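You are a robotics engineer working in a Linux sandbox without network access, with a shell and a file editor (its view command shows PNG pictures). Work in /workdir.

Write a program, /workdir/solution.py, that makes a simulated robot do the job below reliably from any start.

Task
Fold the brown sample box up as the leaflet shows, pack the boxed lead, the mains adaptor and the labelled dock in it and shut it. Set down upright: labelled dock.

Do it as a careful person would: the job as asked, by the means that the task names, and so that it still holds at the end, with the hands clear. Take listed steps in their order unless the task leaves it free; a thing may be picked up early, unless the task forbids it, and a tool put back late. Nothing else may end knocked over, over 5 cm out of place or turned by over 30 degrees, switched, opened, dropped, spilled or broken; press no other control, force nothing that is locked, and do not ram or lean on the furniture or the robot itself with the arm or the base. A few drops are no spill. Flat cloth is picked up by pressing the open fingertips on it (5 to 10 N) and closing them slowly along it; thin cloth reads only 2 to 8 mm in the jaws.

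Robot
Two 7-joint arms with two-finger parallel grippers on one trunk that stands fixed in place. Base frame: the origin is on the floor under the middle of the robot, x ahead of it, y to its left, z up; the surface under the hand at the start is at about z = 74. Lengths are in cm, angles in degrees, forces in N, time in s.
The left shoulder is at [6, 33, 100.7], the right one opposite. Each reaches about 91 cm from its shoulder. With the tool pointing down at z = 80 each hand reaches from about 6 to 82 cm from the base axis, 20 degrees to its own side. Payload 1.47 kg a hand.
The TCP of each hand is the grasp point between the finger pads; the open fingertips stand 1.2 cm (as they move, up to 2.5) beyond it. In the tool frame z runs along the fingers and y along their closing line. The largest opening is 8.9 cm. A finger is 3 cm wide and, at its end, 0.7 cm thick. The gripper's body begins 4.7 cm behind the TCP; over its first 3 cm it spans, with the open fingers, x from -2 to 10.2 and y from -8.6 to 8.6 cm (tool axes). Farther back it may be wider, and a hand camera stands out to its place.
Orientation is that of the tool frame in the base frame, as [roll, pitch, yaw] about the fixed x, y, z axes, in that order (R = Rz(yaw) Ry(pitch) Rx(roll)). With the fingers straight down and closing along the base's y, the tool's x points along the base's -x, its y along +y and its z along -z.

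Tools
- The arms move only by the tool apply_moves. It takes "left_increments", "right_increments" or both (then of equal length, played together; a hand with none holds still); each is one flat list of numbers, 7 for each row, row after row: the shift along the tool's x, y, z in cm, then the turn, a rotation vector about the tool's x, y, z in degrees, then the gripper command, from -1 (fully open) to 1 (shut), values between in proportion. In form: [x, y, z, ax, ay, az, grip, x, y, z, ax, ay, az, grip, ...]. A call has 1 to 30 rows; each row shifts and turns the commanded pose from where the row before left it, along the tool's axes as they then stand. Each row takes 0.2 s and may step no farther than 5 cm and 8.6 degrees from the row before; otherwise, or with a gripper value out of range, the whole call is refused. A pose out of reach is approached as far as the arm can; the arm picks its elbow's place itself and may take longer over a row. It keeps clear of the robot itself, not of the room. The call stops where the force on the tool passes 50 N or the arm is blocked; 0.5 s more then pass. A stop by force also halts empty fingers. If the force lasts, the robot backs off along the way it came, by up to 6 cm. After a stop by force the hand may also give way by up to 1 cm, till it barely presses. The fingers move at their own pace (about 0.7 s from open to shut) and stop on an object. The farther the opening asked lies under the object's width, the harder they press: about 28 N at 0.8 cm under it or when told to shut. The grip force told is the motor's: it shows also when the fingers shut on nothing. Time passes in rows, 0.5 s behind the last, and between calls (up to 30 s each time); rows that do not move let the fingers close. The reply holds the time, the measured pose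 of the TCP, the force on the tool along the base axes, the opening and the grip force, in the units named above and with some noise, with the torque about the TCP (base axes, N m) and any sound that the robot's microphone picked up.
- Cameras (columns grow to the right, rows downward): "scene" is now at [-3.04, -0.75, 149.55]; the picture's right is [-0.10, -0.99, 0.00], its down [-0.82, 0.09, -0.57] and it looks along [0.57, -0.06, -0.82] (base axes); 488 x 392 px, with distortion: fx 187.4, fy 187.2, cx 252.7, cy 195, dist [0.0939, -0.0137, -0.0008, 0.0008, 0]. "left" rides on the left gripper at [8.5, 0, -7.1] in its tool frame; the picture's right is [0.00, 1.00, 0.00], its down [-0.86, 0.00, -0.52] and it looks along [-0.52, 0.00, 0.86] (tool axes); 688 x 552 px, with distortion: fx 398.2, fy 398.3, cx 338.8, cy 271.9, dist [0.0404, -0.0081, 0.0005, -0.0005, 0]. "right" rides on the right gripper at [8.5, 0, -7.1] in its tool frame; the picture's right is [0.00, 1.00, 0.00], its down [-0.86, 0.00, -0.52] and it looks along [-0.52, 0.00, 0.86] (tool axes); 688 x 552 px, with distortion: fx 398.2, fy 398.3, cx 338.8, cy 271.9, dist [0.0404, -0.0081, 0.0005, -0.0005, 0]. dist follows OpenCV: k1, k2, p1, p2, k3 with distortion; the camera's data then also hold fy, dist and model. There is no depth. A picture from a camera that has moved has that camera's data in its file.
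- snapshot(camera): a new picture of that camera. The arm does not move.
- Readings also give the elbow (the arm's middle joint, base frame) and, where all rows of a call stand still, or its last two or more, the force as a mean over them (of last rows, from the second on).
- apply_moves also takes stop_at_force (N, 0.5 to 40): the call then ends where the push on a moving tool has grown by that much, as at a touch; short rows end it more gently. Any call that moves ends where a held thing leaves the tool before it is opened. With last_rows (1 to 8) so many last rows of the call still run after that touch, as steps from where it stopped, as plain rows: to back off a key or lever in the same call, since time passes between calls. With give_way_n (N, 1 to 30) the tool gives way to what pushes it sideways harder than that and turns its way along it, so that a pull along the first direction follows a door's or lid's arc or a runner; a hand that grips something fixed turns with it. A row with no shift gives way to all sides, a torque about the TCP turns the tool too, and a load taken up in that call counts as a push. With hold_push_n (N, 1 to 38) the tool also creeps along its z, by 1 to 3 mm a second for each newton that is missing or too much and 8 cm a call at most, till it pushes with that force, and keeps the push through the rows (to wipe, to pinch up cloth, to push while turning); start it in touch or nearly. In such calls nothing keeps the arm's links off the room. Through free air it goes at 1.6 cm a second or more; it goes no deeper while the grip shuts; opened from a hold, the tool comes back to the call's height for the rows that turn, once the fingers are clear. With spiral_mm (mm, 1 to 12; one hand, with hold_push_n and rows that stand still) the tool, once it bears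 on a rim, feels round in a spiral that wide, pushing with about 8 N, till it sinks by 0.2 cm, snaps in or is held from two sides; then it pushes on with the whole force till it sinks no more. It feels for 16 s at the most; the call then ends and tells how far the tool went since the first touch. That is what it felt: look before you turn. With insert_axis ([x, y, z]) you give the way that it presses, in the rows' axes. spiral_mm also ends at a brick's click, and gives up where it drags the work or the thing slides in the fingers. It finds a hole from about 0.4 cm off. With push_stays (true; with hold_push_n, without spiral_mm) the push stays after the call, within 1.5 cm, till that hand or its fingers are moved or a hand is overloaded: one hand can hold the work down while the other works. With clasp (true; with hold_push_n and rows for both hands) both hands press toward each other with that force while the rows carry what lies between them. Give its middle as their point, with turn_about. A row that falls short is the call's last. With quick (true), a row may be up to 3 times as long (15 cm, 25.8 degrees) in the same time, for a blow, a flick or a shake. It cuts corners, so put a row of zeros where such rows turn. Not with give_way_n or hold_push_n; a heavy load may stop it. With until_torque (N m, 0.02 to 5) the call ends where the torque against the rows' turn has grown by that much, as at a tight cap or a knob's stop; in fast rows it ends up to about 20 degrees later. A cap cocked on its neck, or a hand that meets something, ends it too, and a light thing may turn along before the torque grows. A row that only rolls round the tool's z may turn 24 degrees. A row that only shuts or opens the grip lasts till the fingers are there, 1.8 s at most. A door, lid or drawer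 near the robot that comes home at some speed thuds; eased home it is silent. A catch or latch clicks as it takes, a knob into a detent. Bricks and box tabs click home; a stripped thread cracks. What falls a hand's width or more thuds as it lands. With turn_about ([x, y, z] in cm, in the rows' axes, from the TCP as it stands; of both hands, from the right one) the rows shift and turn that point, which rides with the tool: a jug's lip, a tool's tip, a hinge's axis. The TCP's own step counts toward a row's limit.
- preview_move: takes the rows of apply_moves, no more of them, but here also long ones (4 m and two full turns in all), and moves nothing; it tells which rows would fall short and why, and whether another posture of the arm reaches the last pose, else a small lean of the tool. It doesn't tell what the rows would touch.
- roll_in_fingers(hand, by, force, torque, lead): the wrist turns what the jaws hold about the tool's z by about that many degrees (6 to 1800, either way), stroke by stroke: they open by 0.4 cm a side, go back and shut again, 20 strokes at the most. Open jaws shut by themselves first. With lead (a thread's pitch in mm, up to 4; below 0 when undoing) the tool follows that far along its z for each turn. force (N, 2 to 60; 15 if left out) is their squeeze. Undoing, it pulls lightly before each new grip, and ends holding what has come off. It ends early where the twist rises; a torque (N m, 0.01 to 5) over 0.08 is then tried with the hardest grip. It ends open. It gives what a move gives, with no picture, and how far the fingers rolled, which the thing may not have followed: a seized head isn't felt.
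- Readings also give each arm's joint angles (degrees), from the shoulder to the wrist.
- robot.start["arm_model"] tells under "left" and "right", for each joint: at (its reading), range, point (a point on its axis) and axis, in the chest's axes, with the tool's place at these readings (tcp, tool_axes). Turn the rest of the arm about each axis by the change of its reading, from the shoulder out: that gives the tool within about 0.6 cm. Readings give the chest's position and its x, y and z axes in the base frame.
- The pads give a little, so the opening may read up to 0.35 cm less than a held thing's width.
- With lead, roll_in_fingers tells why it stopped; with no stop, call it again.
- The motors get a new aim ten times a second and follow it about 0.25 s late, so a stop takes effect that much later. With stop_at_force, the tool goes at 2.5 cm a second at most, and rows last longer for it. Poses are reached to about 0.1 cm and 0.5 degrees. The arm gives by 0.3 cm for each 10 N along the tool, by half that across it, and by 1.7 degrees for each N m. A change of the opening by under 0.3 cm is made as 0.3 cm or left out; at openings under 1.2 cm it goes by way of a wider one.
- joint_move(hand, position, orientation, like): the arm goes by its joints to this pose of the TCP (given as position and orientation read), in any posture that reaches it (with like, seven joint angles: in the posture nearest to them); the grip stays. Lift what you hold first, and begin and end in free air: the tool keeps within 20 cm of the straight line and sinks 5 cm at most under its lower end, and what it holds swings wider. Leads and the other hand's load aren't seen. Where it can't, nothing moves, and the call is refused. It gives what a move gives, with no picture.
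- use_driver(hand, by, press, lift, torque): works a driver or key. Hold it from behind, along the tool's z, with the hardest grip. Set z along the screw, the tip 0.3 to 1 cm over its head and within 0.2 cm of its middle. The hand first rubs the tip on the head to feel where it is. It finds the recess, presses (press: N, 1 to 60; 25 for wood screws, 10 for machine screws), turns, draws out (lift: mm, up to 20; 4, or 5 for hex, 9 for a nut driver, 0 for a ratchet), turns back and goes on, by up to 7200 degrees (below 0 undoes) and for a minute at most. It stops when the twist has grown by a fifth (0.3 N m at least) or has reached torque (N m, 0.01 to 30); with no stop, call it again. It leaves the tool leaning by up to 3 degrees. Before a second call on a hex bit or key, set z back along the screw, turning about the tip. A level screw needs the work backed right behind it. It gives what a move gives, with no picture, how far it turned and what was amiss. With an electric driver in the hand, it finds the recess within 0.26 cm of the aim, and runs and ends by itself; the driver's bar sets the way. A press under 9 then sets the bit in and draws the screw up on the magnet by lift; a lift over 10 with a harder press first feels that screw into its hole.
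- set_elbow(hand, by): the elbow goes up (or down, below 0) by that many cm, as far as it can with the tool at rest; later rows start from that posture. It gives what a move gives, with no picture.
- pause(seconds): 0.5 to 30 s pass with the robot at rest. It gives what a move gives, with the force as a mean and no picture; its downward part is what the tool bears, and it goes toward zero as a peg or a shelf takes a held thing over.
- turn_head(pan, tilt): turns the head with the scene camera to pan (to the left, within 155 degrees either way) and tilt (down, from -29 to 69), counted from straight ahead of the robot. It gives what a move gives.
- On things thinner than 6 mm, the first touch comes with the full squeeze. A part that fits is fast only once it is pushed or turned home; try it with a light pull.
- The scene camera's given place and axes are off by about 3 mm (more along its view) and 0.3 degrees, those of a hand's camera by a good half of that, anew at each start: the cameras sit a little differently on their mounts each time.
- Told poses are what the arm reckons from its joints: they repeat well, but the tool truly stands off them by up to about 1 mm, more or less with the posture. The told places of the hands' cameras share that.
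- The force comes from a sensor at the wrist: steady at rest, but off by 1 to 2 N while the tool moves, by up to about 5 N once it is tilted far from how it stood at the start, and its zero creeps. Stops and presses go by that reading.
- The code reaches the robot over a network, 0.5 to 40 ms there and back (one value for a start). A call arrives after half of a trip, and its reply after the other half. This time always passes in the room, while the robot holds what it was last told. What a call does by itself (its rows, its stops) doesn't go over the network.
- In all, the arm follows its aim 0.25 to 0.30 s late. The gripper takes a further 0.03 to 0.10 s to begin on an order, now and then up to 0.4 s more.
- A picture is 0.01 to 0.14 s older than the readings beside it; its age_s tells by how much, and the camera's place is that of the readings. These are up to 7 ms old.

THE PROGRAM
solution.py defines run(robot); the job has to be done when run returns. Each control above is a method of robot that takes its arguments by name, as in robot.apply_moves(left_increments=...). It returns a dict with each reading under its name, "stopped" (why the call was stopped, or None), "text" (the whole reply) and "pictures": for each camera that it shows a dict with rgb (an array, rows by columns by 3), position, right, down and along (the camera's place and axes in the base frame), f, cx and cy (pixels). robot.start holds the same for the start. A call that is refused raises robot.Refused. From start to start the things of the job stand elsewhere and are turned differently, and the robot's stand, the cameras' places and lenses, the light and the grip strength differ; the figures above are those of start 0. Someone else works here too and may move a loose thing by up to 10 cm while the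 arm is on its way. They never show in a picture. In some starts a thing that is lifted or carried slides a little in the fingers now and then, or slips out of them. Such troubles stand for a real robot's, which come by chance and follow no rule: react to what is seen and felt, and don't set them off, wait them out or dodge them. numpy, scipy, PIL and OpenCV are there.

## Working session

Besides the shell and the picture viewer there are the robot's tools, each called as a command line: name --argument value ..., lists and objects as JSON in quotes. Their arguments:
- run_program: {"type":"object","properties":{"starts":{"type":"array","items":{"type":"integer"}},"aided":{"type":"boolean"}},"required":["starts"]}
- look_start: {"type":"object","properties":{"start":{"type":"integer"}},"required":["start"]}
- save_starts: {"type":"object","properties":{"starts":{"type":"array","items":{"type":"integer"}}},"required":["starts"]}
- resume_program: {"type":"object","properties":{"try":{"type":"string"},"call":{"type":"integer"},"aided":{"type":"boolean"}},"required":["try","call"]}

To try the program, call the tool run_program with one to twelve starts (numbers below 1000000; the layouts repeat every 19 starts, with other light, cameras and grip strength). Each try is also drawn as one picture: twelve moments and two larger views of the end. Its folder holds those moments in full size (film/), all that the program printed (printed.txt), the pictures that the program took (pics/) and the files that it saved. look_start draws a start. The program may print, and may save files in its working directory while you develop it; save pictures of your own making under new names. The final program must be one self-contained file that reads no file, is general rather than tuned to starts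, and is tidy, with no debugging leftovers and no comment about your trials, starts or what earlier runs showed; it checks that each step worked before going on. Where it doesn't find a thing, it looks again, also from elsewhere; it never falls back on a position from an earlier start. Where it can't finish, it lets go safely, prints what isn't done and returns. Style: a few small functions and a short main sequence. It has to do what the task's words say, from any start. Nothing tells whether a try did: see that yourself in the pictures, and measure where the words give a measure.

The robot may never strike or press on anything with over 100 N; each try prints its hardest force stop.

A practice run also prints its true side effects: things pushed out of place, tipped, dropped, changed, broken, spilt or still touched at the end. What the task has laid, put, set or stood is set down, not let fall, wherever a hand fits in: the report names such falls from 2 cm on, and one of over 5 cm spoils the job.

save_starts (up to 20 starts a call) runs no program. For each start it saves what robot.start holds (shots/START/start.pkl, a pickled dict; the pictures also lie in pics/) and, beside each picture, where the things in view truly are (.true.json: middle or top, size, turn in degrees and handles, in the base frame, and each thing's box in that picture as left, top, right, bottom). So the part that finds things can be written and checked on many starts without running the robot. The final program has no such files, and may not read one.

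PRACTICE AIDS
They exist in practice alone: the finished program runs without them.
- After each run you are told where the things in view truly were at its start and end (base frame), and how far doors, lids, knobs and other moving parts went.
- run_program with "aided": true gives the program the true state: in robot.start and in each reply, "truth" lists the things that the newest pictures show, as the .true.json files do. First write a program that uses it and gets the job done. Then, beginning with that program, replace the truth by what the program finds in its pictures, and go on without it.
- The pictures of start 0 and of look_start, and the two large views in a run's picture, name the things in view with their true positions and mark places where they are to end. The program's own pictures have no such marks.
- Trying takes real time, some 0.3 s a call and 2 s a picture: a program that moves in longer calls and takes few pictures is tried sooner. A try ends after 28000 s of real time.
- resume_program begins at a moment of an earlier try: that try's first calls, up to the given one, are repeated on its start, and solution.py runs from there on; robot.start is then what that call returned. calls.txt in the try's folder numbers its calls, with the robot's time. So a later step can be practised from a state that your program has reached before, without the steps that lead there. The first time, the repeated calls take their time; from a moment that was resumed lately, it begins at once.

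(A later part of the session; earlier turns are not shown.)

```bash
cd /workdir && grep -E "FIT|STOP|!!|CP|##|roll_inner|seat_wall" runs/042_start8/log.txt | cut -c1-220 | tail -n +26 | grep -v "^[0-9]* [0-9]*s apply  travel"
```

```text
   FIT 243cm 0.1s (43.5,25.3,89.7) err(-0.1,0.0,-0.3) tilt 0/0 s+=81/81 e++=83/83 e-+=84/83 s-=83/82 e+-=84/82 e--=-16/-16
   FIT 238cm 0.1s (43.5,25.4,89.7) err(-0.1,0.1,-0.3) tilt 0/0 s+=81/81 e++=83/83 e-+=84/83 s-=81/80 e+-=84/82 e--=84/84
== CP 173 STEP fold_front
== CP 173 fold_front
   FIT 285cm 0.1s (43.7,25.6,89.8) err(-0.0,0.1,-0.2) tilt 0/0 s+=81/81 e++=83/83 e-+=84/83 s-=80/80 e+-=84/82 e--=84/83
198 447s apply  raise_wall<fold_front l[43.9 29.4 83.1] F[-3.   0.8  6.8] w0.0/23 STOP stopped in row 10 (left hand): the force on the tool passed its limit at 54 N (the readings are from after the stop); the commanded p
   FIT 110cm 0.1s (43.8,25.5,89.9) err(-0.1,-0.1,-0.1) tilt 0/0 fr=51/51 to=37/23 in=70/37 s+=81/81 e++=83/83 e-+=84/83 s-=81/81 e+-=84/82 e--=84/83
##  Not yet: stopped in row 10 (left hand): the force on the tool passed its limit at 54 N (the readings are from after the stop); the commanded pose is now the measured one
   FIT 224cm 0.1s (44.0,25.9,89.9) err(-0.0,0.1,-0.1) tilt 0/0 fr=51/51 to=23/23 in=52/37 s+=82/81 e++=83/83 e-+=84/83 s-=81/81 e+-=84/82 e--=84/83
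   FIT 238cm 0.1s (44.1,26.0,90.0) err(-0.0,0.1,-0.0) tilt 0/0 fr=52/51 to=20/23 in=47/37 s+=82/81 e++=83/83 e-+=84/83 s-=81/81 e+-=85/82 e--=85/83
== CP 221 fold_front
223 508s apply  roll_inner_wall<roll<fold_front l[44.1 35.5 80.6] F[0.1 0.  0. ] w8.8/0  
224 512s apply  roll_inner_wall<roll<fold_front l[44.1 33.9 82.4] F[ 0.6  5.5 -0. ] w6.9/25  
225 519s apply  roll_inner_wall<roll<fold_front l[44.3 33.3 80. ] F[ -1.8 -13.1  17.1] w6.2/24  
226 521s apply  roll_inner_wall<roll<fold_front l[44.9 33.6 79.3] F[-2.2 -3.6 12.5] w6.2/24  
227 522s apply  roll_inner_wall<roll<fold_front l[44.9 33.7 79.3] F[ -4.1 -11.8  15.9] w6.2/24  
228 524s apply  roll_inner_wall<roll<fold_front l[45.1 34.4 78.6] F[ 0.2 -4.  17.4] w6.5/25  
229 526s apply  roll_inner_wall<roll<fold_front l[45.2 34.4 78.5] F[-1.1  1.  22.6] w6.5/25  
230 527s apply  roll_inner_wall<roll<fold_front l[45.2 34.4 78.3] F[-0.6  0.6 24. ] w6.6/24  
231 529s apply  roll_inner_wall<roll<fold_front l[45.2 34.4 78.2] F[-2.8  0.4 28.8] w6.7/24  
232 530s apply  roll_inner_wall<roll<fold_front l[45.3 34.3 78. ] F[-3.6 -1.  32.6] w6.8/22  
233 532s apply  roll_inner_wall<roll<fold_front l[45.2 34.3 77.9] F[-4.5 -1.1 36.9] w6.8/22  
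234 533s apply  roll_inner_wall<roll<fold_front l[45.2 34.3 77.8] F[-6.  -1.  42.6] w6.9/22  
235 535s apply  roll_inner_wall<roll<fold_front l[45.3 34.3 77.7] F[-7.1 -0.7 47.7] w7.0/21  
236 536s apply  roll_inner_wall<roll<fold_front l[45.3 34.4 77.7] F[-1.3  0.5  4.4] w7.0/21 STOP stopped in row 3 (left hand): the force on the tool passed its limit at 51 N (the readings are from after the stop); the co
   FIT 167cm 0.1s (44.2,26.1,89.8) err(0.0,-0.1,-0.2) tilt 0/0 fr=49/51 to=30/23 in=55/54 s+=82/87 e++=83/85 e-+=84/83 s-=82/87 e+-=85/85 e--=85/83
##  Not yet: stopped in row 3 (left hand): the force on the tool passed its limit at 51 N (the readings are from after the stop); the commanded pose is now the measured one
   FIT 266cm 0.2s (44.3,26.4,89.8) err(-0.1,0.0,-0.2) tilt 0/0 fr=51/51 to=26/23 in=53/54 s+=87/87 e++=83/85 e-+=84/83 s-=87/87 e+-=85/85 e--=85/83
253 571s apply  roll_inner_wall<roll<fold_front l[44.2 35.8 80.5] F[ 0.4 -0.1  0.1] w8.8/0  
254 576s apply  roll_inner_wall<roll<fold_front l[44.2 33.9 82.5] F[0.8 0.8 0.8] w5.8/0  
255 582s apply  roll_inner_wall<roll<fold_front l[44.3 34.3 79.4] F[-1.1  0.5  6.9] w2.0/7  
256 585s apply  roll_inner_wall<roll<fold_front l[44.7 34.3 78.7] F[-3.   1.   1.6] w2.0/4  
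257 586s apply  roll_inner_wall<roll<fold_front l[44.7 34.7 78.6] F[-4.5  0.3  5.2] w1.1/7  
258 588s apply  roll_inner_wall<roll<fold_front l[45.  34.7 77.9] F[-0.2  0.7  4.9] w1.1/3  
259 590s apply  roll_inner_wall<roll<fold_front l[45.  34.7 77.7] F[-1.3  1.2  8.4] w1.1/3  
260 591s apply  roll_inner_wall<roll<fold_front l[45.  34.7 77.7] F[-3.6  0.5 16.4] w1.1/3  
261 592s apply  roll_inner_wall<roll<fold_front l[44.9 34.7 77.6] F[-4.7 -0.  22.1] w1.1/2  
262 594s apply  roll_inner_wall<roll<fold_front l[45.  34.7 77.5] F[-6.2 -0.5 27.5] w1.1/3  
263 596s apply  roll_inner_wall<roll<fold_front l[45.  34.8 77.5] F[-8.2  0.7 35.2] w1.0/17  
264 597s apply  roll_inner_wall<roll<fold_front l[45.  34.8 77.5] F[-9.8 -0.2 41. ] w1.0/18  
265 598s apply  roll_inner_wall<roll<fold_front l[45.  34.8 77.4] F[-10.4  -0.1  44.4] w1.0/18  !! heard: click, click
266 599s apply  roll_inner_wall<roll<fold_front l[44.7 34.9 78. ] F[ 3.8  3.3 -3.1] w1.0/17  
267 602s apply  roll_inner_wall<roll<fold_front l[45.  34.6 78.3] F[-0.1  0.1  0.3] w3.4/0  
   FIT 240cm 0.1s (44.3,26.7,90.8) err(-0.1,0.0,-0.2) tilt 0/0 fr=90/90 to=80/79 in=100/100 s+=89/89 e++=85/90 e-+=85/83 s-=89/89 e+-=85/90 e--=86/83
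274 615s joint  park<pin<seat_wall_top r[ 40. -36. 102.] F[ 0.6 -0.1 -0.1] w0.0/22 q[ -4 -27  -1 134   0  73  -5] e[ -2.5 -32.5 129.2]  
276 623s apply  press<pin<seat_wall_top l[44.2 34.7 83.7] F[0.2 0.  0.2] w0.0/22  
277 625s apply  press<pin<seat_wall_top l[44.4 34.6 83. ] F[-9.   0.1 22.6] w0.0/22  
278 627s apply  rise<seat_wall_top<fold_front l[44.2 34.7 90.7] F[ 0.3 -0.3  0. ] w0.0/23  
== CP 278 STEP fold_back
== CP 278 fold_back
   FIT 252cm 0.1s (44.3,26.7,90.8) err(-0.1,0.1,-0.2) tilt 0/0 fr=89/90 to=90/81 in=90/98 s+=89/89 e++=85/90 e-+=85/83 s-=89/89 e+-=85/90 e--=86/83
   FIT 138cm 0.1s (44.4,26.5,91.1) err(-0.0,-0.1,0.1) tilt 0/0 fr=89/90 to=90/79 in=90/100 ba=26/27 s+=89/89 e++=85/90 e-+=85/83 s-=89/89 e+-=85/90 e--=86/83
== CP 295 STEP bend_lid
== CP 295 bend<bend_lid
   FIT 271cm 0.2s (44.4,26.4,90.8) err(-0.0,0.8,-0.2) tilt 26/27 fr=88/90 to=90/79 in=90/100 ba=26/26 s+=89/89 e++=85/90 e-+=85/82 s-=89/89 e+-=85/90 e--=86/83
   FIT 254cm 0.2s (44.3,26.4,90.8) err(-0.1,0.8,-0.2) tilt 26/27 fr=88/90 to=90/79 in=90/100 ba=26/26 fl=56/56 s+=89/89 e++=85/90 e-+=86/82 s-=89/89 e+-=85/90 e--=86/83
== CP 321 bend<bend_lid
   FIT 266cm 0.2s (44.4,26.4,90.8) err(-0.0,0.8,-0.2) tilt 26/26 fr=89/90 to=90/79 in=90/100 ba=26/26 fl=56/56 s+=89/89 e++=85/90 e-+=86/82 s-=89/89 e+-=85/90 e--=86/83
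   FIT 229cm 0.2s (44.6,26.4,91.4) err(0.0,0.9,0.4) tilt 26/27 fr=89/90 to=90/79 in=90/100 ba=26/26 fl=55/56 s+=88/89 w+=92/92 e++=86/90 e-+=86/82 s-=89/89 e+-=85/90 e--=86/83
== CP 353 bend<bend_lid
   FIT 271cm 0.2s (44.6,26.5,91.3) err(-0.0,1.0,0.3) tilt 26/26 fr=89/90 to=90/79 in=90/100 ba=26/26 fl=53/56 s+=89/89 w+=92/92 e++=86/90 e-+=86/82 s-=89/89 e+-=86/90 e--=86/83
   BADFIT 53cm 0.1s (43.0,24.3,103.0) err(-1.7,1.6,12.0) tilt 17/0 fr=89/90 to=90/79 in=90/100 ba=20/26 fl=53/56 s+=89/89 w+=92/92 e++=85/90 e-+=86/82 s-=89/89 w-=80/0 e+-=86/90 e--=86/83
   BADFIT 42cm 0.2s (42.8,23.0,105.2) err(-1.9,0.3,14.2) tilt 19/0 fr=89/90 to=90/79 in=90/100 ba=18/26 fl=53/56 s+=89/89 w+=92/92 e++=86/90 e-+=86/82 s-=89/89 w-=80/0 e+-=86/90 e--=86/83
   BADFIT 63cm 0.2s (42.8,24.7,103.8) err(-1.9,2.0,12.8) tilt 18/0 fr=89/90 to=90/79 in=90/100 ba=20/26 fl=53/56 s+=89/89 w+=92/92 e++=86/90 e-+=86/82 s-=89/89 w-=80/0 e+-=86/90 e--=86/83
##  TROUBLE the box or the tray is not to be seen
== CP 371 END
##  t=826 calls=372 (42.7,24.6,104.3) err(-2.0,1.9,13.3) tilt 26/0 fr=89/90 to=90/79 in=90/100 ba=26/26 fl=53/56 s+=89/89 w+=92/92 e++=86/90 e-+=86/82 s-=89/89 e+-=86/90 e--=86/83
```

```bash
cd /workdir && cat ops.py | cut -c1-220; for r in 031 032 033 034; do echo "== $r"; sed -n '/^def run/,$p' runs/${r}_start5/solution.py | cut -c1-230; done
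```

```text
X,Y,Z=np.eye(3)
DOWN=-Z
class Job(Bot):
    def locate(s):
        s.o,s.B=s.boxframe()
    def hand(s,e): return 'left' if e*s.B[1,0]>0 else 'right'
    def W(s,p,R,w,loc=(0,0,0)):
        """waypoint: the point loc (from the middle of the fingertips, tool axes) at p, in box axes"""
        Q=s.B@R
        return s.o+s.B@np.array(p,float)-Q@(np.array(loc,float)+[0,0,reach(w)]),Q,w
    def tip(s,h,loc=(0,0,0)):
        Q=Rot.from_euler('xyz',s.r[h+'_orientation'],degrees=True).as_matrix()
        return s.B.T@(s.r[h+'_position']+Q@(np.array(loc,float)+[0,0,reach(max(0,s.r[h+'_opening']))])-s.o)
    def F(s,h): return s.B.T@np.array(s.r.get(h+'_mean force',s.r[h+'_force']))
    def mv(s,h,*way,**k): return s.go(**{h:list(way)},**k)
    def log(s,tag,h=None,loc=(0,0,0)):
        t=s.r.get('truth',[])
        a=' '.join(sorted(f"{''.join(w[0] for w in x['name'].split()[3:])}={x['now']:.0f}" for x in t if 'now' in x and abs(x['now'])>0.7))
        b=s.T['brown sample box']; d=s.B.T@(b['centre']-s.o)
        a=' '.join(x for x in a.split() if x[:3] not in getattr(s,'mute',()))
        print(tag,'' if h is None else f"{s.tip(h,loc).round(1)} F{s.F(h).round(0)}",a,d.round(1),b['yaw'],b['tilt'] or '')
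    def hold(s,e,u=5,v=0,lean=30,force=28,jump=True):
        h=s.hand(e); R=rot(Y,e*lean)@frame(DOWN,e*X); loc=(1.6,0,0)
        if jump: s.jm(h,*s.W((e*(u+3),v,14),R,0,loc)[:2])
        s.mv(h,s.W((e*u,v,8),R,0,loc),s.W((e*u,v,1),R,0,loc),settle=2)
        s.mv(h,s.W((e*u,v,-1),R,0,loc),step=0.2,opts={'stop_at_force':3})
        s.mv(h,(s.p[h],s.R[h],0),settle=5,opts={'hold_push_n':force,'push_stays':True,'insert_axis':[float(x) for x in s.R[h].T@DOWN]}); s.locate()
    def up(s,h,z=14):
        p=s.p[h].copy(); p[2]=74+z
        s.mv(h,(p,s.R[h],s.w[h]),settle=2); s.sync(h)
def cs(a): return np.array([np.cos(np.radians(a)),np.sin(np.radians(a))])
def slide(b,e,o,yaw):
    """press on the base with open fingers and move it to o, front direction yaw"""
    b.locate(); h=b.hand(e); R=frame(DOWN,e*X); w=8.0
    b.jm(h,*b.W((0,0,14),R,w)[:2])
    b.mv(h,b.W((0,0,1),R,w),settle=2)
    b.mv(h,b.W((0,0,-1),R,w),step=0.2,opts={'stop_at_force':3})
    z=b.tip(h)[2]
    b.mv(h,b.W((0,0,z-0.5),R,w),step=0.2,settle=2); b.log('pressed',h)
    b.o=np.array([*o,74.]); b.B=rot(Z,yaw)
    b.mv(h,b.W((0,0,z-0.5),R,w),step=0.8,turn=3,settle=2); b.log('slid',h)
    b.up(h); b.locate()
class Fold:
    """a crease on the table: hinge point H, outward direction n, panel length L, worked by the back of the shut fingers"""
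    def __init__(f,b,h,H,n,L,x):
        f.b,f.h,f.H,f.n,f.L=b,h,np.array(H,float),np.array(n,float),L
        f.R=frame(DOWN,x); f.loc=(0,-np.sign(f.R[:,1]@f.n)*0.6,0)
    def W(f,r,z): return f.b.W(f.H+r*f.n+z*Z,f.R,0,f.loc)
    def log(f,t): f.b.log(t,f.h,f.loc)
    def lift(f,P=10,top=55,v=True,stages=(20,40)):
        b,h,L=f.b,f.h,f.L; t=f.R[:,0]; yaw=np.cross(t,f.n)
        A=np.add(f.loc,(-1.6,0,0)); B=np.add(f.loc,(1.6,0,0))
        W=lambda r,z:b.W(f.H-1.6*t+r*f.n+z*Z,rot(yaw,5)@f.R,0,A)
        b.mv(h,W(L+0.9,10),W(L+0.9,0.5),step=4,settle=1)
        b.mv(h,W(L+0.9,0.1),step=0.2)
        push={'hold_push_n':4}
        def shift(ds,**k):
            p=b.p[h].copy(); b.mv(h,*[(p+b.B@(r*f.n+z*Z),b.R[h],0) for r,z in ds],**k)
        def turn(loc,axis,deg,dz=0,dr=0):
            c=np.add(loc,(0,0,reach(0))); Q=rot(b.B@axis,deg)@b.R[h]
            b.mv(h,(b.p[h]+b.R[h]@c-Q@c+dz*Z+dr*b.B@f.n,Q,0),turn=2.5)
        shift([(0,0)],settle=2,opts=push)
        for i in range(8):
            F=b.F(h); need=P-(F@f.n-0.4*F[2])
            if need<1.5: break
            shift([(-(0.9 if i==0 else min(0.6,need*0.06)),0)],step=0.1,settle=1,opts=push)
        f.log('  in')
        turn(B,np.cross(Z,t),10,0.1); f.log('rolled')
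        turn(A,yaw,-10,0.1,0.25); f.log('yawed')
        a0=np.degrees(0.6/L)
        for a1 in (*stages,top):
            shift([tuple(L*(cs(a)-cs(a0))) for a in np.linspace(a0,a1,6)[1:]],step=0.6); a0=a1
            f.log('lifted')
        shift([(2.5,0),(4,0)],step=1,settle=1); b.sync(h); f.log('rest')
    def arc(f,a,r=5):
        c,sn=cs(a)
        if a<90: return f.W(f.L*c+0.15*sn+0.3,max(0.5,f.L*sn-1.5))
        return f.W(r*c+0.15*sn,0.15+r*sn-0.15*c)
    def crease(f,top):
        b,h=f.b,f.h
        b.mv(h,f.W(f.L+1,5),f.W(f.L+1,1),step=2.5)
        b.mv(h,*[f.arc(a) for a in range(25,61,5)],step=0.6); f.log('60')
        b.mv(h,*[f.arc(a) for a in (70,80,*np.linspace(90,top,8))],step=1,settle=2); f.log('top')
        b.note(b.robot.pause(seconds=5))
        b.mv(h,*[f.arc(a) for a in np.linspace(top,90,4)],f.W(2,6),f.W(2,11),step=2); f.log('off')
def side(b,e,s,top=147):
    f=Fold(b,b.hand(e),(e*3,s*11.15,0),s*Y,6.35,e*X)
    f.lift()
    if b.T['right side' if s>0 else 'left side']['now']<10: raise RuntimeError('slipped')
    b.locate(); f.crease(top)
def ear(b,e,s,tilt=87,top=145):
    h=b.hand(e); d=np.array([0,s*cs(tilt)[0],cs(tilt)[1]]); H=np.array([8.15 if e>0 else -8.5,s*11.15,0.15])
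    near=s*b.B[0,1]<0
    def W(a,t,w,r=4.0):
        rad=rot(d,-e*s*a)@(e*X)
        return b.W(H+r*rad+t*d,frame(-d,rad if near else -rad),w)
    b.jm(h,*W(-10,11,3)[:2])
    b.mv(h,W(-10,9,4.5),W(-10,3.5,4.5),W(-5,3.5,2.5),W(0,3.5,0.6),step=2,turn=2,settle=3); b.log('fork',h)
    b.mv(h,*[W(a,3.5,0.6) for a in np.linspace(0,top,20)[1:]],settle=2); b.log('top',h)
    b.note(b.robot.pause(seconds=6))
    b.mv(h,*[W(a,3.5,0.6) for a in np.linspace(top,83,9)[1:]],W(83,3.5,2),W(83,12,2),step=2); b.log('off',h)
def front_crease(b):
    far=np.sign(b.B[0,1]); h=b.hand(1)
    f=Fold(b,h,(15.2,0,0),X,6.4,far*Y)
    b.jm(h,*f.W(7,12)[:2])
    f.lift(P=9,top=55); b.locate(); assert b.T['wall top']['now']>8
    f=Fold(b,h,(14.85,0,0),X,6.75,far*Y); f.crease(152); b.locate()
    f=Fold(b,h,(8.65,0,0),X,6.35,far*Y)
    b.mv(h,f.W(8,11)); f.lift(P=10,top=50); b.locate(); assert b.T['front wall']['now']>8
def front_roll(b):
    far=np.sign(b.B[0,1]); h=b.hand(1)
    def W(Po,lean,w):
        R=rot(Y,lean)@frame(DOWN,far*Y)
        return b.W((Po[0],0,Po[1]),R,w,(0,np.sign(R[0,1])*w/2,0))
    def wall(a,lean=30):
        n=np.array([cs(a)[1],-cs(a)[0]])
        if a<90-lean: return W((8.65,0.15)+6.35*cs(a)+0.15*n-1.2*cs(90-lean),lean,8.8)
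        return W((8.65,0.15)+5.1*cs(a)+0.15*n,lean,8.8)
    b.up(h,14)
    b.mv(h,W((17,11),30,8.8),W((16.5,2),30,8.8),W((15.3,1),30,8.8),step=2); b.log('seat',h)
    for A in (45,60,75,88):
        b.mv(h,*[wall(a) for a in np.linspace(A-15,A,4)],step=0.5,settle=1); b.log(A,h)
    b.mv(h,W((8.95,5.1),30,5.8),*[W((8.95,5.1),30,5.8)]*3); b.log('over',h)
    for a in range(180,271,10):
        Pi=(7.9,6.35)+4.3*cs(a)+0.15*np.array([cs(a)[1],-cs(a)[0]]); lean=20*(270-a)/90
        w=(8.9-Pi[0])/cs(lean)[0]
        b.mv(h,W((8.9,Pi[1]-w*cs(lean)[1]),lean,w),step=0.25,turn=2,settle=1); b.log(f"{a} w={b.r[h+'_opening']} g={b.r[h+'_finger_force']}",h)
    b.mv(h,(b.p[h],b.R[h],0.6),settle=4); b.log(f"w={b.r[h+'_opening']} g={b.r[h+'_finger_force']}",h)
    b.mv(h,(b.p[h],b.R[h],3),settle=4); b.up(h,14); b.log('free',h)
def front(b):
    far=np.sign(b.B[0,1]); h=b.hand(1)
    f=Fold(b,h,(8.65,0,0),X,12.95,far*Y)
    b.jm(h,*f.W(13.5,12)[:2])
    f.lift(P=10,top=50,stages=(20,35)); b.locate(); assert b.T['front wall']['now']>8
    b.mv(h,f.W(f.L+1,9),f.W(f.L+1,1.5),step=2.5)
    b.mv(h,*[f.arc(a) for a in range(20,81,5)],step=1); f.log('80')
    def top(a):
        k=np.clip((a-150)/40,0,1); c=np.array([-0.75*k,6.35]); r=5.5-0.9*k
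        return f.W(*(c+r*cs(a)+0.15*np.array([cs(a)[1],-cs(a)[0]])))
    for a in range(105,271,15):
        b.mv(h,top(a-7),top(a),step=0.4,settle=1); f.log(a)
    b.mv(h,f.W(-0.7,1.8),step=0.2,settle=2); f.log('home')
    b.mv(h,f.W(-3,2),f.W(-3,12),step=1); f.log('free')
HB=np.array([-8.65,0,0.15])
def ell(e): return np.array([-cs(e)[0],0,cs(e)[1]])
def nrm(e): return np.array([cs(e)[1],0,cs(e)[0]])
def ang(b,k): return b.T[k]['now']
def grip_front(b,phi=0,v=0):
    far=np.sign(b.B[0,1]); h=b.hand(1); R=rot(X,far*phi)@frame(DOWN,far*Y)
    b.mv(h,b.W((8.3,v,12),R,3.5),b.W((8.3,v,2.5),R,3.5),settle=1)
    b.mv(h,b.W((8.3,v,2.5),R,0.3),settle=4)
    return R
def pitch(b,R,top=60):
    h=b.hand(1); p=np.array([8.3,0,2.5])
    W=lambda a:b.W(HB+rot(Y,-a)@(p-HB),rot(Y,-a)@R,0.3)
    for A in (20,40,top): b.mv(h,*[W(a) for a in np.linspace(A-20,A,5)],step=1,settle=1); b.log(f'pitch {A}',h)
    b.note(b.robot.pause(seconds=4))
    b.mv(h,*[W(a) for a in np.linspace(top,0,13)],step=1.5,settle=2); b.log('down',h)
def flap_pose(b,e,a,w,r=2.5):
    far=np.sign(b.B[0,1])
    return b.W(HB+22.6*ell(e)+r*ell(e+a),frame(-ell(e+a),far*Y),w)
def raise_back(b):
    h=b.hand(-1); e=ang(b,'back wall')+ang(b,'lid')*0.75
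    b.jm(h,*flap_pose(b,e+25,0,6,12)[:2]); b.w[h]=b.r[h+'_opening']
    b.mv(h,flap_pose(b,e,0,6,8),flap_pose(b,e,0,6),settle=1)
    b.mv(h,flap_pose(b,e,0,0.8),settle=3); b.log('forked',h)
    b.mv(h,*[flap_pose(b,x,0,0.8) for x in np.linspace(e,93,15)],step=2,settle=2); b.log('upright',h)
    b.note(b.robot.pause(seconds=5))
    b.mv(h,*[flap_pose(b,x,0,0.8) for x in np.linspace(93,45,10)],flap_pose(b,45,0,5),flap_pose(b,45,0,5,10),step=2,settle=1); b.log('rest',h)
def present(b,o,yaw):
    h=b.hand(1); p=b.B.T@(b.p[h]-b.o); R=b.B.T@b.R[h]
    b.o=np.array([*o,74.]); b.B=rot(Z,yaw)
    b.mv(h,(b.o+b.B@p,b.B@R,b.w[h]),step=1,turn=3,settle=2); b.log('moved',h); b.locate()
def wing_fork(b,s,top=105,et=58):
    h=b.hand(-1); e0=ang(b,'back wall')+ang(b,'lid')*0.7; far=np.sign(b.B[0,1])
    psi,cam=(0,1) if s==far else (20,-1)
    def W(e,a,w,out=0,et=et):
        rad=lambda e:cs(a)[0]*s*Y+cs(a)[1]*nrm(e)
        back=cs(psi)[0]*ell(et)+cs(psi)[1]*rad(et)
        return b.W(HB+18.6*ell(e)+s*10.7*Y+3.8*rad(e)+out*back,frame(-back,cam*rad(et)),w)
    b.jm(h,*W(e0,0,6,10)[:2])
    b.mv(h,W(e0,0,6,7),W(e0,0,6),step=2,settle=1)
    b.mv(h,*[W(e,0,w) for e,w in np.linspace((e0,6),(et,1.5),6)],W(et,0,0),settle=4); b.log('forked',h)
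    b.mv(h,*[W(et,a,0) for a in np.linspace(0,top,15)],settle=2); b.log('top',h)
    b.note(b.robot.pause(seconds=3))
    e=e0+5
    b.mv(h,*[W(x,a,0,0,x) for x,a in np.linspace((et,top),(e,60),8)],*[W(e,60,3,0,e)]*3,W(e,60,3,8,e),step=2,settle=1); b.log('off',h)
def flap_fork(b,top=105):
    h=b.hand(-1); e=ang(b,'back wall')+ang(b,'lid')*0.75
    b.jm(h,*flap_pose(b,e,0,5,10)[:2])
    b.mv(h,flap_pose(b,e,0,5,8),flap_pose(b,e,0,5),settle=1)
    b.mv(h,flap_pose(b,e,0,0),settle=4); b.log('forked',h)
    b.mv(h,*[flap_pose(b,x,a,0) for x,a in np.linspace((e,0),(22,top),16)],settle=2); b.log('top',h)
    b.note(b.robot.pause(seconds=3))
    b.mv(h,*[flap_pose(b,x,a,0) for x,a in np.linspace((22,top),(e-3,58),8)],*[flap_pose(b,e-3,58,3)]*3,flap_pose(b,e-3,58,3,9),step=2,settle=1); b.log('off',h)
def wing_press(b,s,top=155):
    h=b.hand(-1); e0=ang(b,'back wall')+ang(b,'lid')*0.7; far=np.sign(b.B[0,1])
    R0=frame(DOWN,-X); loc=(0,-np.sign(R0[1,1]*s)*0.6,0)
    def W(e,dv,dn): return b.W(HB+16.6*ell(e)+s*(10.7+dv)*Y+dn*nrm(e),rot(Y,e/2)@R0,0,loc)
    b.jm(h,*W(e0,6.5,12)[:2])
    b.mv(h,W(e0,6.5,7),W(e0,6,3),step=2)
    b.mv(h,W(e0,0,3),W(e0-5,-2.5,3),step=0.7,settle=1); b.log('over',h)
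    b.mv(h,*[W(e,-2.5,3) for e in np.linspace(e0-5,0,6)],step=1,settle=1); b.log('down',h)
    c,sn=cs(top)
    b.mv(h,W(0,4.3*c+0.15*sn,4.3*sn-0.15*c),step=0.4,settle=2); b.log('top',h)
    b.note(b.robot.pause(seconds=5))
    b.mv(h,W(0,-2.5,3),W(10,1,3.5),W(20,3,4),W(e0,3,10),step=1,settle=3); b.log('off',h)
def press(b,h,u,v,R,loc,force):
    b.mv(h,b.W((u,v,9),R,0,loc),b.W((u,v,1),R,0,loc),settle=2)
    b.mv(h,b.W((u,v,-1),R,0,loc),step=0.2,opts={'stop_at_force':4})
    b.mv(h,(b.p[h],b.R[h],0),settle=5,opts={'hold_push_n':force,'push_stays':True,'insert_axis':[float(x) for x in b.R[h].T@DOWN]}); b.locate()
def hold_lid(b):
    h=b.hand(1); far=np.sign(b.B[0,1]); R=rot(Y,25)@frame(DOWN,far*Y); loc=(0,0.6*np.sign(R[0,1]),0)
    b.mv(h,b.W((-10,0,16),R,0,loc))
    press(b,h,-17.5,0,R,loc,25)
def wing(b,s,top=158,lift=True):
    f=Fold(b,b.hand(-1),(-25.2,s*10.7,0),s*Y,5.6,-X)
    b.mv(f.h,f.W(7,12))
    if lift: f.lift(); b.locate()
    f.crease(top)
def lift_lid(b):
    h=b.hand(-1); e=ang(b,'back wall')+ang(b,'lid')*0.7; a=ang(b,'lid flap')
    b.mv(h,flap_pose(b,e,a,4,12),flap_pose(b,e,a,4,2.8),settle=1)
    b.mv(h,flap_pose(b,e,a,0,2.8),settle=4); b.log('forked',h)
    b.mv(h,*[flap_pose(b,x,a,0,2.8) for x in np.linspace(e,70,12)],step=2,settle=2); b.log('up',h)
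    b.mv(h,*[flap_pose(b,x,a,0,2.8) for x in np.linspace(70,35,7)],*[flap_pose(b,35,a,3,2.8)]*4,flap_pose(b,35,a,3,9),step=2,settle=2); b.log('off',h)
def lid_touch(b,beta,lam,a,lean=40,depth=0.15):
    """fingertip on the outer face of the lid, a from its hinge"""
    e=beta+lam; R=rot(Y,-lean)@frame(DOWN,-X)
    loc=(-1.6 if e<180-lean else 1.6,0,0)
    k=np.clip((e-(170-lean))/20,0,1)
    return b.W(HB+6.3*ell(beta)+a*ell(e)-depth*nrm(e),R,0,(-1.6+3.2*k,0,0))
def shut(b):
    h=b.hand(-1); e=ang(b,'back wall')+ang(b,'lid')*0.7
    b.mv(h,lid_touch(b,e+10,0,27),lid_touch(b,e-10,0,24),lid_touch(b,e-10,0,14.5),step=2,settle=1); b.log('under',h)
    b.mv(h,*[lid_touch(b,x,0,a) for x,a in np.linspace((e-10,14.5),(60,14),6)],*[lid_touch(b,x,0,a) for x,a in np.linspace((60,14),(90,6),7)],step=1.2,settle=1); b.log('upright',h)
    for lam in (15,30,37,44,51,58,64):
        b.mv(h,lid_touch(b,91,lam-4,6),lid_touch(b,91,lam,6),step=0.4,settle=1); b.log(lam,h)
def back_tip(b,u,z,lean,v=0):
    far=np.sign(b.B[0,1]); R=rot(Y,-lean)@frame(DOWN,far*Y)
    return b.W((u,v,z),R,0,(0,0.6*np.sign(R[0,1]),0))
def flap_crease(b,top=176):
    h=b.hand(-1); H=np.array([-31.26,0.15])
    def arc(a,r=4.0):
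        c,sn=cs(a); return back_tip(b,H[0]-r*c-0.15*sn,H[1]+r*sn-0.15*c+0.3*(a>150),15)
    b.mv(h,back_tip(b,-38,12,15),back_tip(b,-37,3.5,15))
    b.mv(h,*[arc(a) for a in np.linspace(60,top,12)],step=1,settle=2); b.log('flap top',h)
    b.mv(h,(b.p[h],b.R[h],0),settle=5,opts={'hold_push_n':6,'insert_axis':[float(x) for x in b.R[h].T@DOWN]}); b.log('pressed',h)
    b.note(b.robot.pause(seconds=6)); b.log('held',h)
    b.mv(h,*[arc(a) for a in np.linspace(top,90,6)],back_tip(b,-35,6,15),back_tip(b,-38,14,15),step=2,settle=2); b.log('off',h)
def lt(b,beta,lam,a,lean=50,depth=0.15):
    e=beta+lam; P=HB+6.3*ell(beta)+a*ell(e)-depth*nrm(e)
    return back_tip(b,P[0],P[2],lean)
== 031
def run(robot):
    b=Job(robot); b.locate(); log=b.log; b.log=lambda t,*a,**k: log(t,*a,**k) if t in('top','off') else 0
    b.jm('left',*b.W((12,0,22),frame(DOWN,X),0)[:2])
    b.hold(-1,force=26)
    side(b,1,1,158); b.locate()
    side(b,1,-1,158); b.locate(); b.log=lambda *a,**k:0
    b.up('right',10); b.hold(-1,u=22,lean=15,force=15,jump=False)
    ear(b,1,-1); ear(b,1,1)
    b.up('right',12); b.hold(1,u=18,lean=15,force=15)
    ear(b,-1,-1); ear(b,-1,1)
    b.up('right',14); b.up('left',12); b.locate(); log('ears'); b.log=log; b.mute=('lbe','rbe')
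    b.hold(-1,u=4,force=24)
    front(b)
    b.snap('left')
== 032
def run(robot):
    b=Job(robot); b.w['left']=b.w['right']=0; b.locate(); b.mute=('lbe','rbe')
    far=np.sign(b.B[0,1]); h=b.hand(1); print(h,far)
    def W(Po,lean,w,phi=0,v=0):
        R=rot(Y,lean)@rot(X,far*phi)@frame(DOWN,far*Y)
        return b.W((Po[0],v,Po[1]),R,w,(0,np.sign(R[0,1])*w/2,0))
    def wall(a,lean=30):
        n=np.array([cs(a)[1],-cs(a)[0]])
        return W((8.65,0.15)+5.1*cs(a)+0.15*n,lean,8.8)
    b.up(h,15)
    b.mv(h,W((16,13),30,8.8),W((15,4),30,8.8),wall(48),step=2); b.log('seat',h)
    for A in (60,75,88):
        b.mv(h,*[wall(a) for a in np.linspace(A-12,A,4)],step=0.5,settle=1); b.log(A,h)
    b.mv(h,W((8.95,5.1),30,5.8),*[W((8.95,5.1),30,5.8)]*3); b.log('over',h)
    for a in range(180,261,10):
        Pi=(7.9,6.5)+4.0*cs(a)+0.15*np.array([cs(a)[1],-cs(a)[0]]); lean=20*(260-a)/80
        w=(8.9-Pi[0])/cs(lean)[0]
        b.mv(h,W((8.9,Pi[1]-w*cs(lean)[1]),lean,w),step=0.25,turn=2,settle=1); b.log(f"{a} w={b.r[h+'_opening']} g={b.r[h+'_finger_force']}",h)
    b.mv(h,W((8.85,2.6),0,w,30,far*2),step=0.5,turn=4,settle=1); b.log(f"lean w={b.r[h+'_opening']} g={b.r[h+'_finger_force']}",h)
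    b.mv(h,W((8.85,2.6),0,1.25,30,far*2),settle=3); b.log(f"w={b.r[h+'_opening']} g={b.r[h+'_finger_force']}",h)
    for z in (2.2,1.9,1.6,1.3,1.0,0.7,0.4):
        b.mv(h,W((8.85,z),0,1.25,30,far*2),step=0.15,settle=2); b.log(f"w={b.r[h+'_opening']} g={b.r[h+'_finger_force']}",h)
        if b.F(h)[2]>28: break
    b.snap('scene')
    b.mv(h,W((9.8,z+1),0,3.5,30,far*2),settle=4); b.up(h,16); b.log('free',h)
    b.snap(h)
== 033
def run(robot):
    b=Job(robot); b.w['right']=0; b.locate(); b.mute=('lbe','rbe')
    far=np.sign(b.B[0,1]); h=b.hand(1)
    def W(Po,lean,w,phi=0,v=0):
        R=rot(Y,lean)@rot(X,far*phi)@frame(DOWN,far*Y)
        return b.W((Po[0],v,Po[1]),R,w,(0,np.sign(R[0,1])*w/2,0))
    b.mv(h,W((8.8,2.2),0,1.96,30,far*2),settle=1)
    b.w[h]=1.0
    b.mv(h,W((8.8,2.2),0,1.0,30,far*2),settle=5); b.log(f"w={b.r[h+'_opening']} g={b.r[h+'_finger_force']}",h)
    for z in (1.6,1.3,1.0,0.7,0.4,0.1,-0.2):
        b.mv(h,W((8.8,z),0,1.0,30,far*2),step=0.15,settle=2); b.log(f"w={b.r[h+'_opening']} g={b.r[h+'_finger_force']}",h)
        if b.F(h)[2]>36: break
    b.mv(h,W((9.8,2.5),0,3.5,30,far*2),settle=4); b.up(h,16); b.log('free',h)
    b.snap(h)
== 034
def run(robot):
    b=Job(robot); b.w['right']=0; b.locate(); b.mute=('lbe','rbe')
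    far=np.sign(b.B[0,1]); h=b.hand(1)
    def lg(t):
        T=b.T; b.log(f"{t} w={b.r[h+'_opening']} g={b.r[h+'_finger_force']} {[T[k]['now'] for k in ('front wall','wall top','inner wall','left side','right side')]}",h)
    lg('start')
    for w in (0.7,0.3):
        b.w[h]=w
        b.mv(h,(b.p[h],b.R[h],w),settle=6); lg(w)
    for i in range(4):
        if b.F(h)[2]>34: break
        b.mv(h,(b.p[h]-0.3*Z,b.R[h],w),step=0.15,settle=2); lg('down')
    b.mv(h,(b.p[h]+1.5*Z,b.R[h],w),settle=2); lg('up')
    b.mv(h,(b.p[h],b.R[h],3.5),settle=4); lg('open'); b.up(h,16); b.log('free',h)
    b.snap(h)
```

```bash
cd /workdir && for r in 030 031 032; do echo "== $r"; cut -c1-210 runs/${r}_start5/printed.txt | grep -v "^   " | awk 'NR%3==1' | tail -22; done
```

```text
== 030
== 031
top [3.1 6.8 2.6] F[ 2. 13. 18.] rbe=-37 rfe=-37 rs=150 [0.  0.  0.1] 170.0 
off [  3.  -13.1  11.1] F[-0. -0.  0.] lbe=-12 lfe=-12 ls=86 rbe=-28 rfe=-28 rs=89 [0.  0.  0.1] 171.0 
rolled [21.9  0.1  0.3] F[12. -0.  0.] iw=1 lfe=83 ls=84 rfe=85 rs=85 wt=2 [ 0.1 -0.1  0.1] 171.0 
lifted [19.2  0.1  7.2] F[5. 0. 2.] fw=20 iw=14 lfe=83 ls=84 rfe=85 rs=85 wt=18 [ 0.1 -0.1  0.1] 171.0 
80 [11.3  0.  11.2] F[ 1. -0.  1.] fw=73 iw=7 lfe=87 ls=83 rfe=87 rs=85 wt=13 [0.  0.  0.1] 171.0 
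135 [ 4.9  0.  10.3] F[ 3. -1.  2.] fw=91 iw=13 lfe=99 ls=83 rfe=102 rs=84 wt=32 [0.  0.  0.1] 171.0 
180 [ 3.4 -0.   6.8] F[1. 1. 7.] fw=91 iw=36 lfe=98 ls=84 rfe=100 rs=84 wt=57 [ 0.1 -0.1  0.1] 171.0 
225 [ 4.3 -0.3  3.7] F[-4.  1. 11.] fw=88 iw=93 lfe=89 ls=85 rfe=89 rs=85 wt=49 [ 0.1 -0.1  0.1] 171.0 
270 [ 6.9 -0.2  2.2] F[-18.   1.  13.] fw=90 iw=114 lfe=90 ls=88 rfe=90 rs=88 wt=59 [ 1.2 -0.1  0.1] 171.0 
== 032
left -1.0
75 [ 6.4 -0.   7.2] F[ 1. -1. -1.] fw=75 iw=65 lfe=87 ls=85 rfe=88 rs=87 wt=32 [0.  0.  0.1] 171.0 
180 w=5.28 g=1.9 [ 6.5 -0.   5.7] F[ 2. -1.  1.] fw=88 iw=66 lfe=89 ls=85 rfe=89 rs=87 wt=32 [0.  0.  0.1] 171.0 
210 w=4.63 g=1.5 [ 6.7 -0.   4.2] F[ 1. -1.  2.] fw=88 iw=83 lfe=89 ls=85 rfe=89 rs=87 wt=40 [0.  0.  0.1] 171.0 
240 w=3.12 g=3.3 [ 7.4 -0.1  3.2] F[1. 0. 6.] fw=89 iw=103 lfe=90 ls=85 rfe=90 rs=87 wt=44 [0.  0.  0.1] 171.0 
lean w=1.96 g=2.7 [ 8.  -1.6  2.5] F[ 0. -2.  0.] fw=90 iw=116 lfe=90 ls=87 rfe=90 rs=87 wt=51 [0.  0.  0.1] 171.0 
w=1.32 g=1.9 [ 8.2 -2.   2.1] F[-0.  0.  3.] fw=90 iw=120 lfe=90 ls=88 rfe=90 rs=88 wt=55 [0.  0.  0.1] 171.0 
w=1.27 g=2.0 [ 8.3 -2.   1.6] F[-0.  4. 18.] fw=90 iw=118 lfe=90 ls=88 rfe=90 rs=88 wt=58 [0.  0.  0.1] 171.0 
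free [ 8.  -2.  13.8] F[-1. -0. -0.] fw=52 iw=71 lfe=84 ls=86 rs=88 wt=37 [0.  0.  0.1] 171.0 cut: runs/030_start5/printed.txt: No such file or directory
```

```bash
cd /workdir && sed -n '/^264 /,/^281 /p' runs/042_start5/log.txt | cut -c1-150; cut -c1-200 runs/034_start5/printed.txt; cut -c1-150 runs/033_start5/printed.txt; grep -E "FIT|STOP|!!|CP|##" runs/042_start10/log.txt | cut -c1-200 | tail -n +2
```

```text
264 589s apply  travel<roll_inner_wall<roll l[45.5 40.2 87.8] F[ 1.  -0.6 -0.4] w8.8/0 q[-24   4   0 130  30  64 -43] e[ 12.6  35.9 129.6]  
265 590s apply  roll_inner_wall<roll<fold_front l[45.4 35.8 80. ] F[ 0.8 -0.5 -0.5] w8.8/0  
266 595s apply  roll_inner_wall<roll<fold_front l[45.4 33.5 82.3] F[0.5 0.2 0.2] w5.8/0  
267 601s apply  roll_inner_wall<roll<fold_front l[45.4 33.9 79.1] F[-0.2 -1.5  4.3] w1.9/3  
268 603s apply  roll_inner_wall<roll<fold_front l[45.5 33.9 78.7] F[ 0.9 -0.2 -0.8] w1.9/3 STOP stopped in row 4 (left hand): the held thing left the 
269 604s apply  roll_inner_wall<roll<fold_front l[46.  33.9 78.7] F[-2.7  0.9 -0.4] w2.0/4  
270 606s apply  roll_inner_wall<roll<fold_front l[46.2 34.3 78.5] F[-2.8 -0.6  2.4] w1.3/6  
271 609s apply  roll_inner_wall<roll<fold_front l[46.2 34.3 78. ] F[0.  1.3 5.3] w1.1/4  
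272 610s apply  roll_inner_wall<roll<fold_front l[46.2 34.3 77.8] F[-1.7  1.6 10.2] w1.1/4  
273 611s apply  roll_inner_wall<roll<fold_front l[46.2 34.4 77.8] F[-3.1  0.6 16.1] w1.1/3  
274 613s apply  roll_inner_wall<roll<fold_front l[46.3 34.4 77.7] F[-5.1  0.4 23.4] w1.0/3  
275 614s apply  roll_inner_wall<roll<fold_front l[46.3 34.4 77.6] F[-6.4  0.3 28.4] w1.1/3  
276 616s apply  roll_inner_wall<roll<fold_front l[46.3 34.4 77.6] F[-8.3  0.2 33.5] w1.0/18  
277 617s apply  roll_inner_wall<roll<fold_front l[46.3 34.4 77.6] F[-10.3   0.9  39.4] w1.0/18  
278 618s apply  roll_inner_wall<roll<fold_front l[46.3 34.4 77.5] F[-11.7   0.5  44.1] w1.0/18  
279 619s apply  roll_inner_wall<roll<fold_front l[46.3 34.4 77.5] F[-1.1  0.2  3.5] w1.0/19 STOP stopped in row 3 (left hand): the force on the tool p
280 621s apply  grip<park<survey l[46.3 34.5 77.5] F[-0.1  0.1  1.7] w3.0/0  
281 624s apply  rise<park<survey l[46.3 34.4 91.9] F[ 0.2 -0.9 -0.5] w3.0/0  
start w=1.08 g=2.1 [89.9, 69.2, 109.6, 88.3, 88.3] [ 8.4 -2.1  1.5] F[-1.  7. 27.] fw=90 iw=110 lfe=90 ls=88 rfe=90 rs=88 wt=69 [0.  0.  0.1] 171.0 
0.7 w=0.92 g=10.2 [90.0, 70.4, 109.6, 88.3, 88.3] [ 8.4 -2.1  1.5] F[-1.  7. 26.] fw=90 iw=110 lfe=90 ls=88 rfe=90 rs=88 wt=70 [0.  0.  0.1] 171.0 
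0.3 w=0.92 g=16.5 [90.0, 71.8, 108.4, 88.4, 88.4] [ 8.4 -2.1  1.5] F[ 0.  6. 26.] fw=90 iw=108 lfe=90 ls=88 rfe=90 rs=88 wt=72 [ 0.  -0.1  0.1] 171.0 
down w=0.96 g=16.4 [90.1, 73.2, 107.0, 88.5, 88.5] [ 8.4 -2.1  1.4] F[-1.  9. 33.] fw=90 iw=107 lfe=90 ls=88 rfe=90 rs=88 wt=73 [ 0.  -0.1  0.1] 171.0 
   !! ['heard: click, click']
down w=0.96 g=16.2 [89.7, 80.2, 100.1, 88.7, 88.7] [ 8.4 -2.1  1.4] F[-2. 11. 39.] fw=90 iw=100 lfe=90 ls=89 rfe=90 rs=89 wt=80 [ 0.  -0.1  0.1] 171.0 
up w=0.96 g=16.7 [89.7, 80.3, 100.0, 88.7, 88.7] [ 8.4 -2.1  1.4] F[-0. -3.  1.] fw=90 iw=100 lfe=90 ls=89 rfe=90 rs=89 wt=80 [ 0.  -0.1  0.1] 171.0 
open w=3.48 g=0.2 [89.7, 79.2, 100.1, 88.7, 88.7] [ 8.3 -2.1  1.5] F[ 0. -2.  3.] fw=90 iw=100 lfe=90 ls=89 rfe=90 rs=89 wt=79 [ 0.  -0.1  0.1] 171.0 
free [ 8.4 -1.9 12.8] F[-0. -0.  0.] fw=90 iw=100 lfe=90 ls=89 rfe=90 rs=89 wt=79 [ 0.  -0.1  0.1] 171.0 
w=1.2 g=4.7 [ 8.3 -1.9  2.2] F[ 0.  1. -0.] fw=90 iw=121 lfe=90 ls=88 rfe=90 rs=88 wt=56 [0.  0.  0.1] 171.0 
w=1.12 g=3.5 [ 8.3 -2.1  1.8] F[-0.  0.  4.] fw=90 iw=120 lfe=90 ls=88 rfe=90 rs=88 wt=57 [0.  0.  0.1] 171.0 
w=1.12 g=2.9 [ 8.4 -2.1  1.7] F[-0.  1.  7.] fw=90 iw=120 lfe=90 ls=88 rfe=90 rs=88 wt=58 [0.  0.  0.1] 171.0 
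w=1.08 g=2.8 [ 8.3 -2.1  1.6] F[-0.  3. 13.] fw=90 iw=119 lfe=90 ls=88 rfe=90 rs=88 wt=59 [0.  0.  0.1] 171.0 
w=1.03 g=2.0 [ 8.4 -2.1  1.6] F[-0.  5. 21.] fw=90 iw=116 lfe=90 ls=88 rfe=90 rs=88 wt=63 [0.  0.  0.1] 171.0 
w=1.08 g=1.6 [ 8.4 -2.1  1.5] F[-1.  7. 27.] fw=90 iw=110 lfe=90 ls=88 rfe=90 rs=88 wt=69 [0.  0.  0.1] 171.0 
w=1.08 g=1.9 [ 8.4 -2.1  1.5] F[-1.  9. 34.] fw=90 iw=110 lfe=90 ls=88 rfe=90 rs=88 wt=69 [0.  0.  0.1] 171.0 
w=1.08 g=2.1 [ 8.4 -2.1  1.4] F[-3. 12. 42.] fw=90 iw=110 lfe=90 ls=88 rfe=90 rs=88 wt=69 [ 0.  -0.1  0.1] 171.0 
free [ 8.1 -2.  13.9] F[-1. -1. -0.] fw=52 iw=71 lfe=84 ls=86 rfe=86 rs=88 wt=38 [ 0.  -0.1  0.1] 171.0 
3 5s set_e  travel<park<survey r[ 44.5 -23.   98. ] F[-0.1 -0.2  0.1] w8.9/0 q[  39  -15  -23  130   -6   65 -160] e[  4.9 -36.6 130.2]  !! right hand out of reach, approached as far as the arm can: r
   FIT 154cm 0.0s (57.3,26.5,-110.5) err(0.2,0.2,-0.5) tilt 0/0
== CP 7 find_box
   FIT 170cm 0.0s (59.5,22.3,-96.2) err(0.2,0.2,-0.2) tilt 0/0
   FIT 160cm 0.0s (60.0,21.5,-92.8) err(0.2,0.1,0.2) tilt 0/0
   FIT 748cm 0.3s (59.7,21.4,-92.5) err(-0.1,0.0,0.5) tilt 0/0
== CP 54 STEP fold_sides
== CP 54 bend<fold_sides
   FIT 185cm 0.1s (59.9,21.6,-92.5) err(-0.1,-0.0,0.5) tilt 0/0
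   FIT 195cm 0.1s (60.6,21.7,-93.0) err(-0.1,0.0,-0.0) tilt 0/0 s-=28/24
##  Not yet: it does not stay as it should
   FIT 200cm 0.1s (60.8,21.9,-93.0) err(-0.1,-0.0,0.0) tilt 0/0 s-=25/24
   FIT 229cm 0.1s (61.0,21.9,-93.2) err(-0.1,-0.1,-0.2) tilt 0/0 s-=89/89 e+-=-23/-24 e--=-22/-24
== CP 102 bend<fold_sides
   FIT 129cm 0.1s (50.6,21.5,-92.2) err(-0.0,0.1,-0.2) tilt 0/0 s-=89/88 e+-=-23/-24 e--=-22/-24
   FIT 114cm 0.1s (49.0,21.2,-91.0) err(-0.1,0.1,-0.0) tilt 0/0 s-=89/88 e+-=-23/-24 e--=-22/-24
   FIT 117cm 0.1s (49.1,21.3,-90.9) err(-0.1,0.0,0.1) tilt 0/0 s-=89/88 e+-=-23/-24 e--=-22/-24
   FIT 135cm 0.1s (49.0,21.5,-89.8) err(-0.1,0.0,0.2) tilt 0/0 s+=87/86 e++=-12/-12 e-+=-14/-12 s-=89/88 e+-=-23/-24 e--=-22/-24
== CP 161 STEP fold_ears
== CP 161 fold_ear<fold_ears
   FIT 154cm 0.1s (49.0,21.4,-89.8) err(-0.1,0.0,0.2) tilt 0/0 s+=87/86 e++=-13/-12 e-+=-13/-12 s-=89/88 e+-=-23/-24 e--=-22/-24
   FIT 140cm 0.1s (49.0,21.5,-89.6) err(-0.0,-0.0,0.4) tilt 0/0 s+=82/81 e++=-13/-12 e-+=83/83 s-=89/88 e+-=-23/-24 e--=-22/-24
== CP 178 fold_ear<fold_ears
   FIT 159cm 0.1s (49.0,21.6,-89.5) err(-0.1,0.1,0.5) tilt 0/0 s+=82/81 e++=-13/-12 e-+=83/83 s-=89/88 e+-=-23/-24 e--=-35/-24
   FIT 170cm 0.1s (49.1,21.6,-89.8) err(-0.1,-0.0,0.2) tilt 0/0 s+=82/81 e++=-13/-12 e-+=83/83 s-=89/86 e+-=-23/-24 e--=-35/84
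##  Not yet: it does not stay as it should
   FIT 166cm 0.1s (49.2,21.6,-89.6) err(-0.1,-0.1,0.4) tilt 0/0 s+=82/81 e++=-13/-12 e-+=83/83 s-=89/86 e+-=-23/-24 e--=-35/84
   FIT 164cm 0.1s (49.2,21.7,-89.6) err(-0.1,-0.0,0.4) tilt 0/0 s+=82/81 e++=-13/-12 e-+=83/83 s-=89/73 e+-=-23/-24 e--=-35/92
##  Not yet: it does not stay as it should
##  ^^^^^^^^
== CP 214 END
##  t=479 calls=215 (49.2,21.7,-89.6) err(-0.1,-0.0,0.4) tilt 0/0 s+=82/81 e++=-13/-12 e-+=83/83 s-=89/73 e+-=-23/-24 e--=-35/92
```

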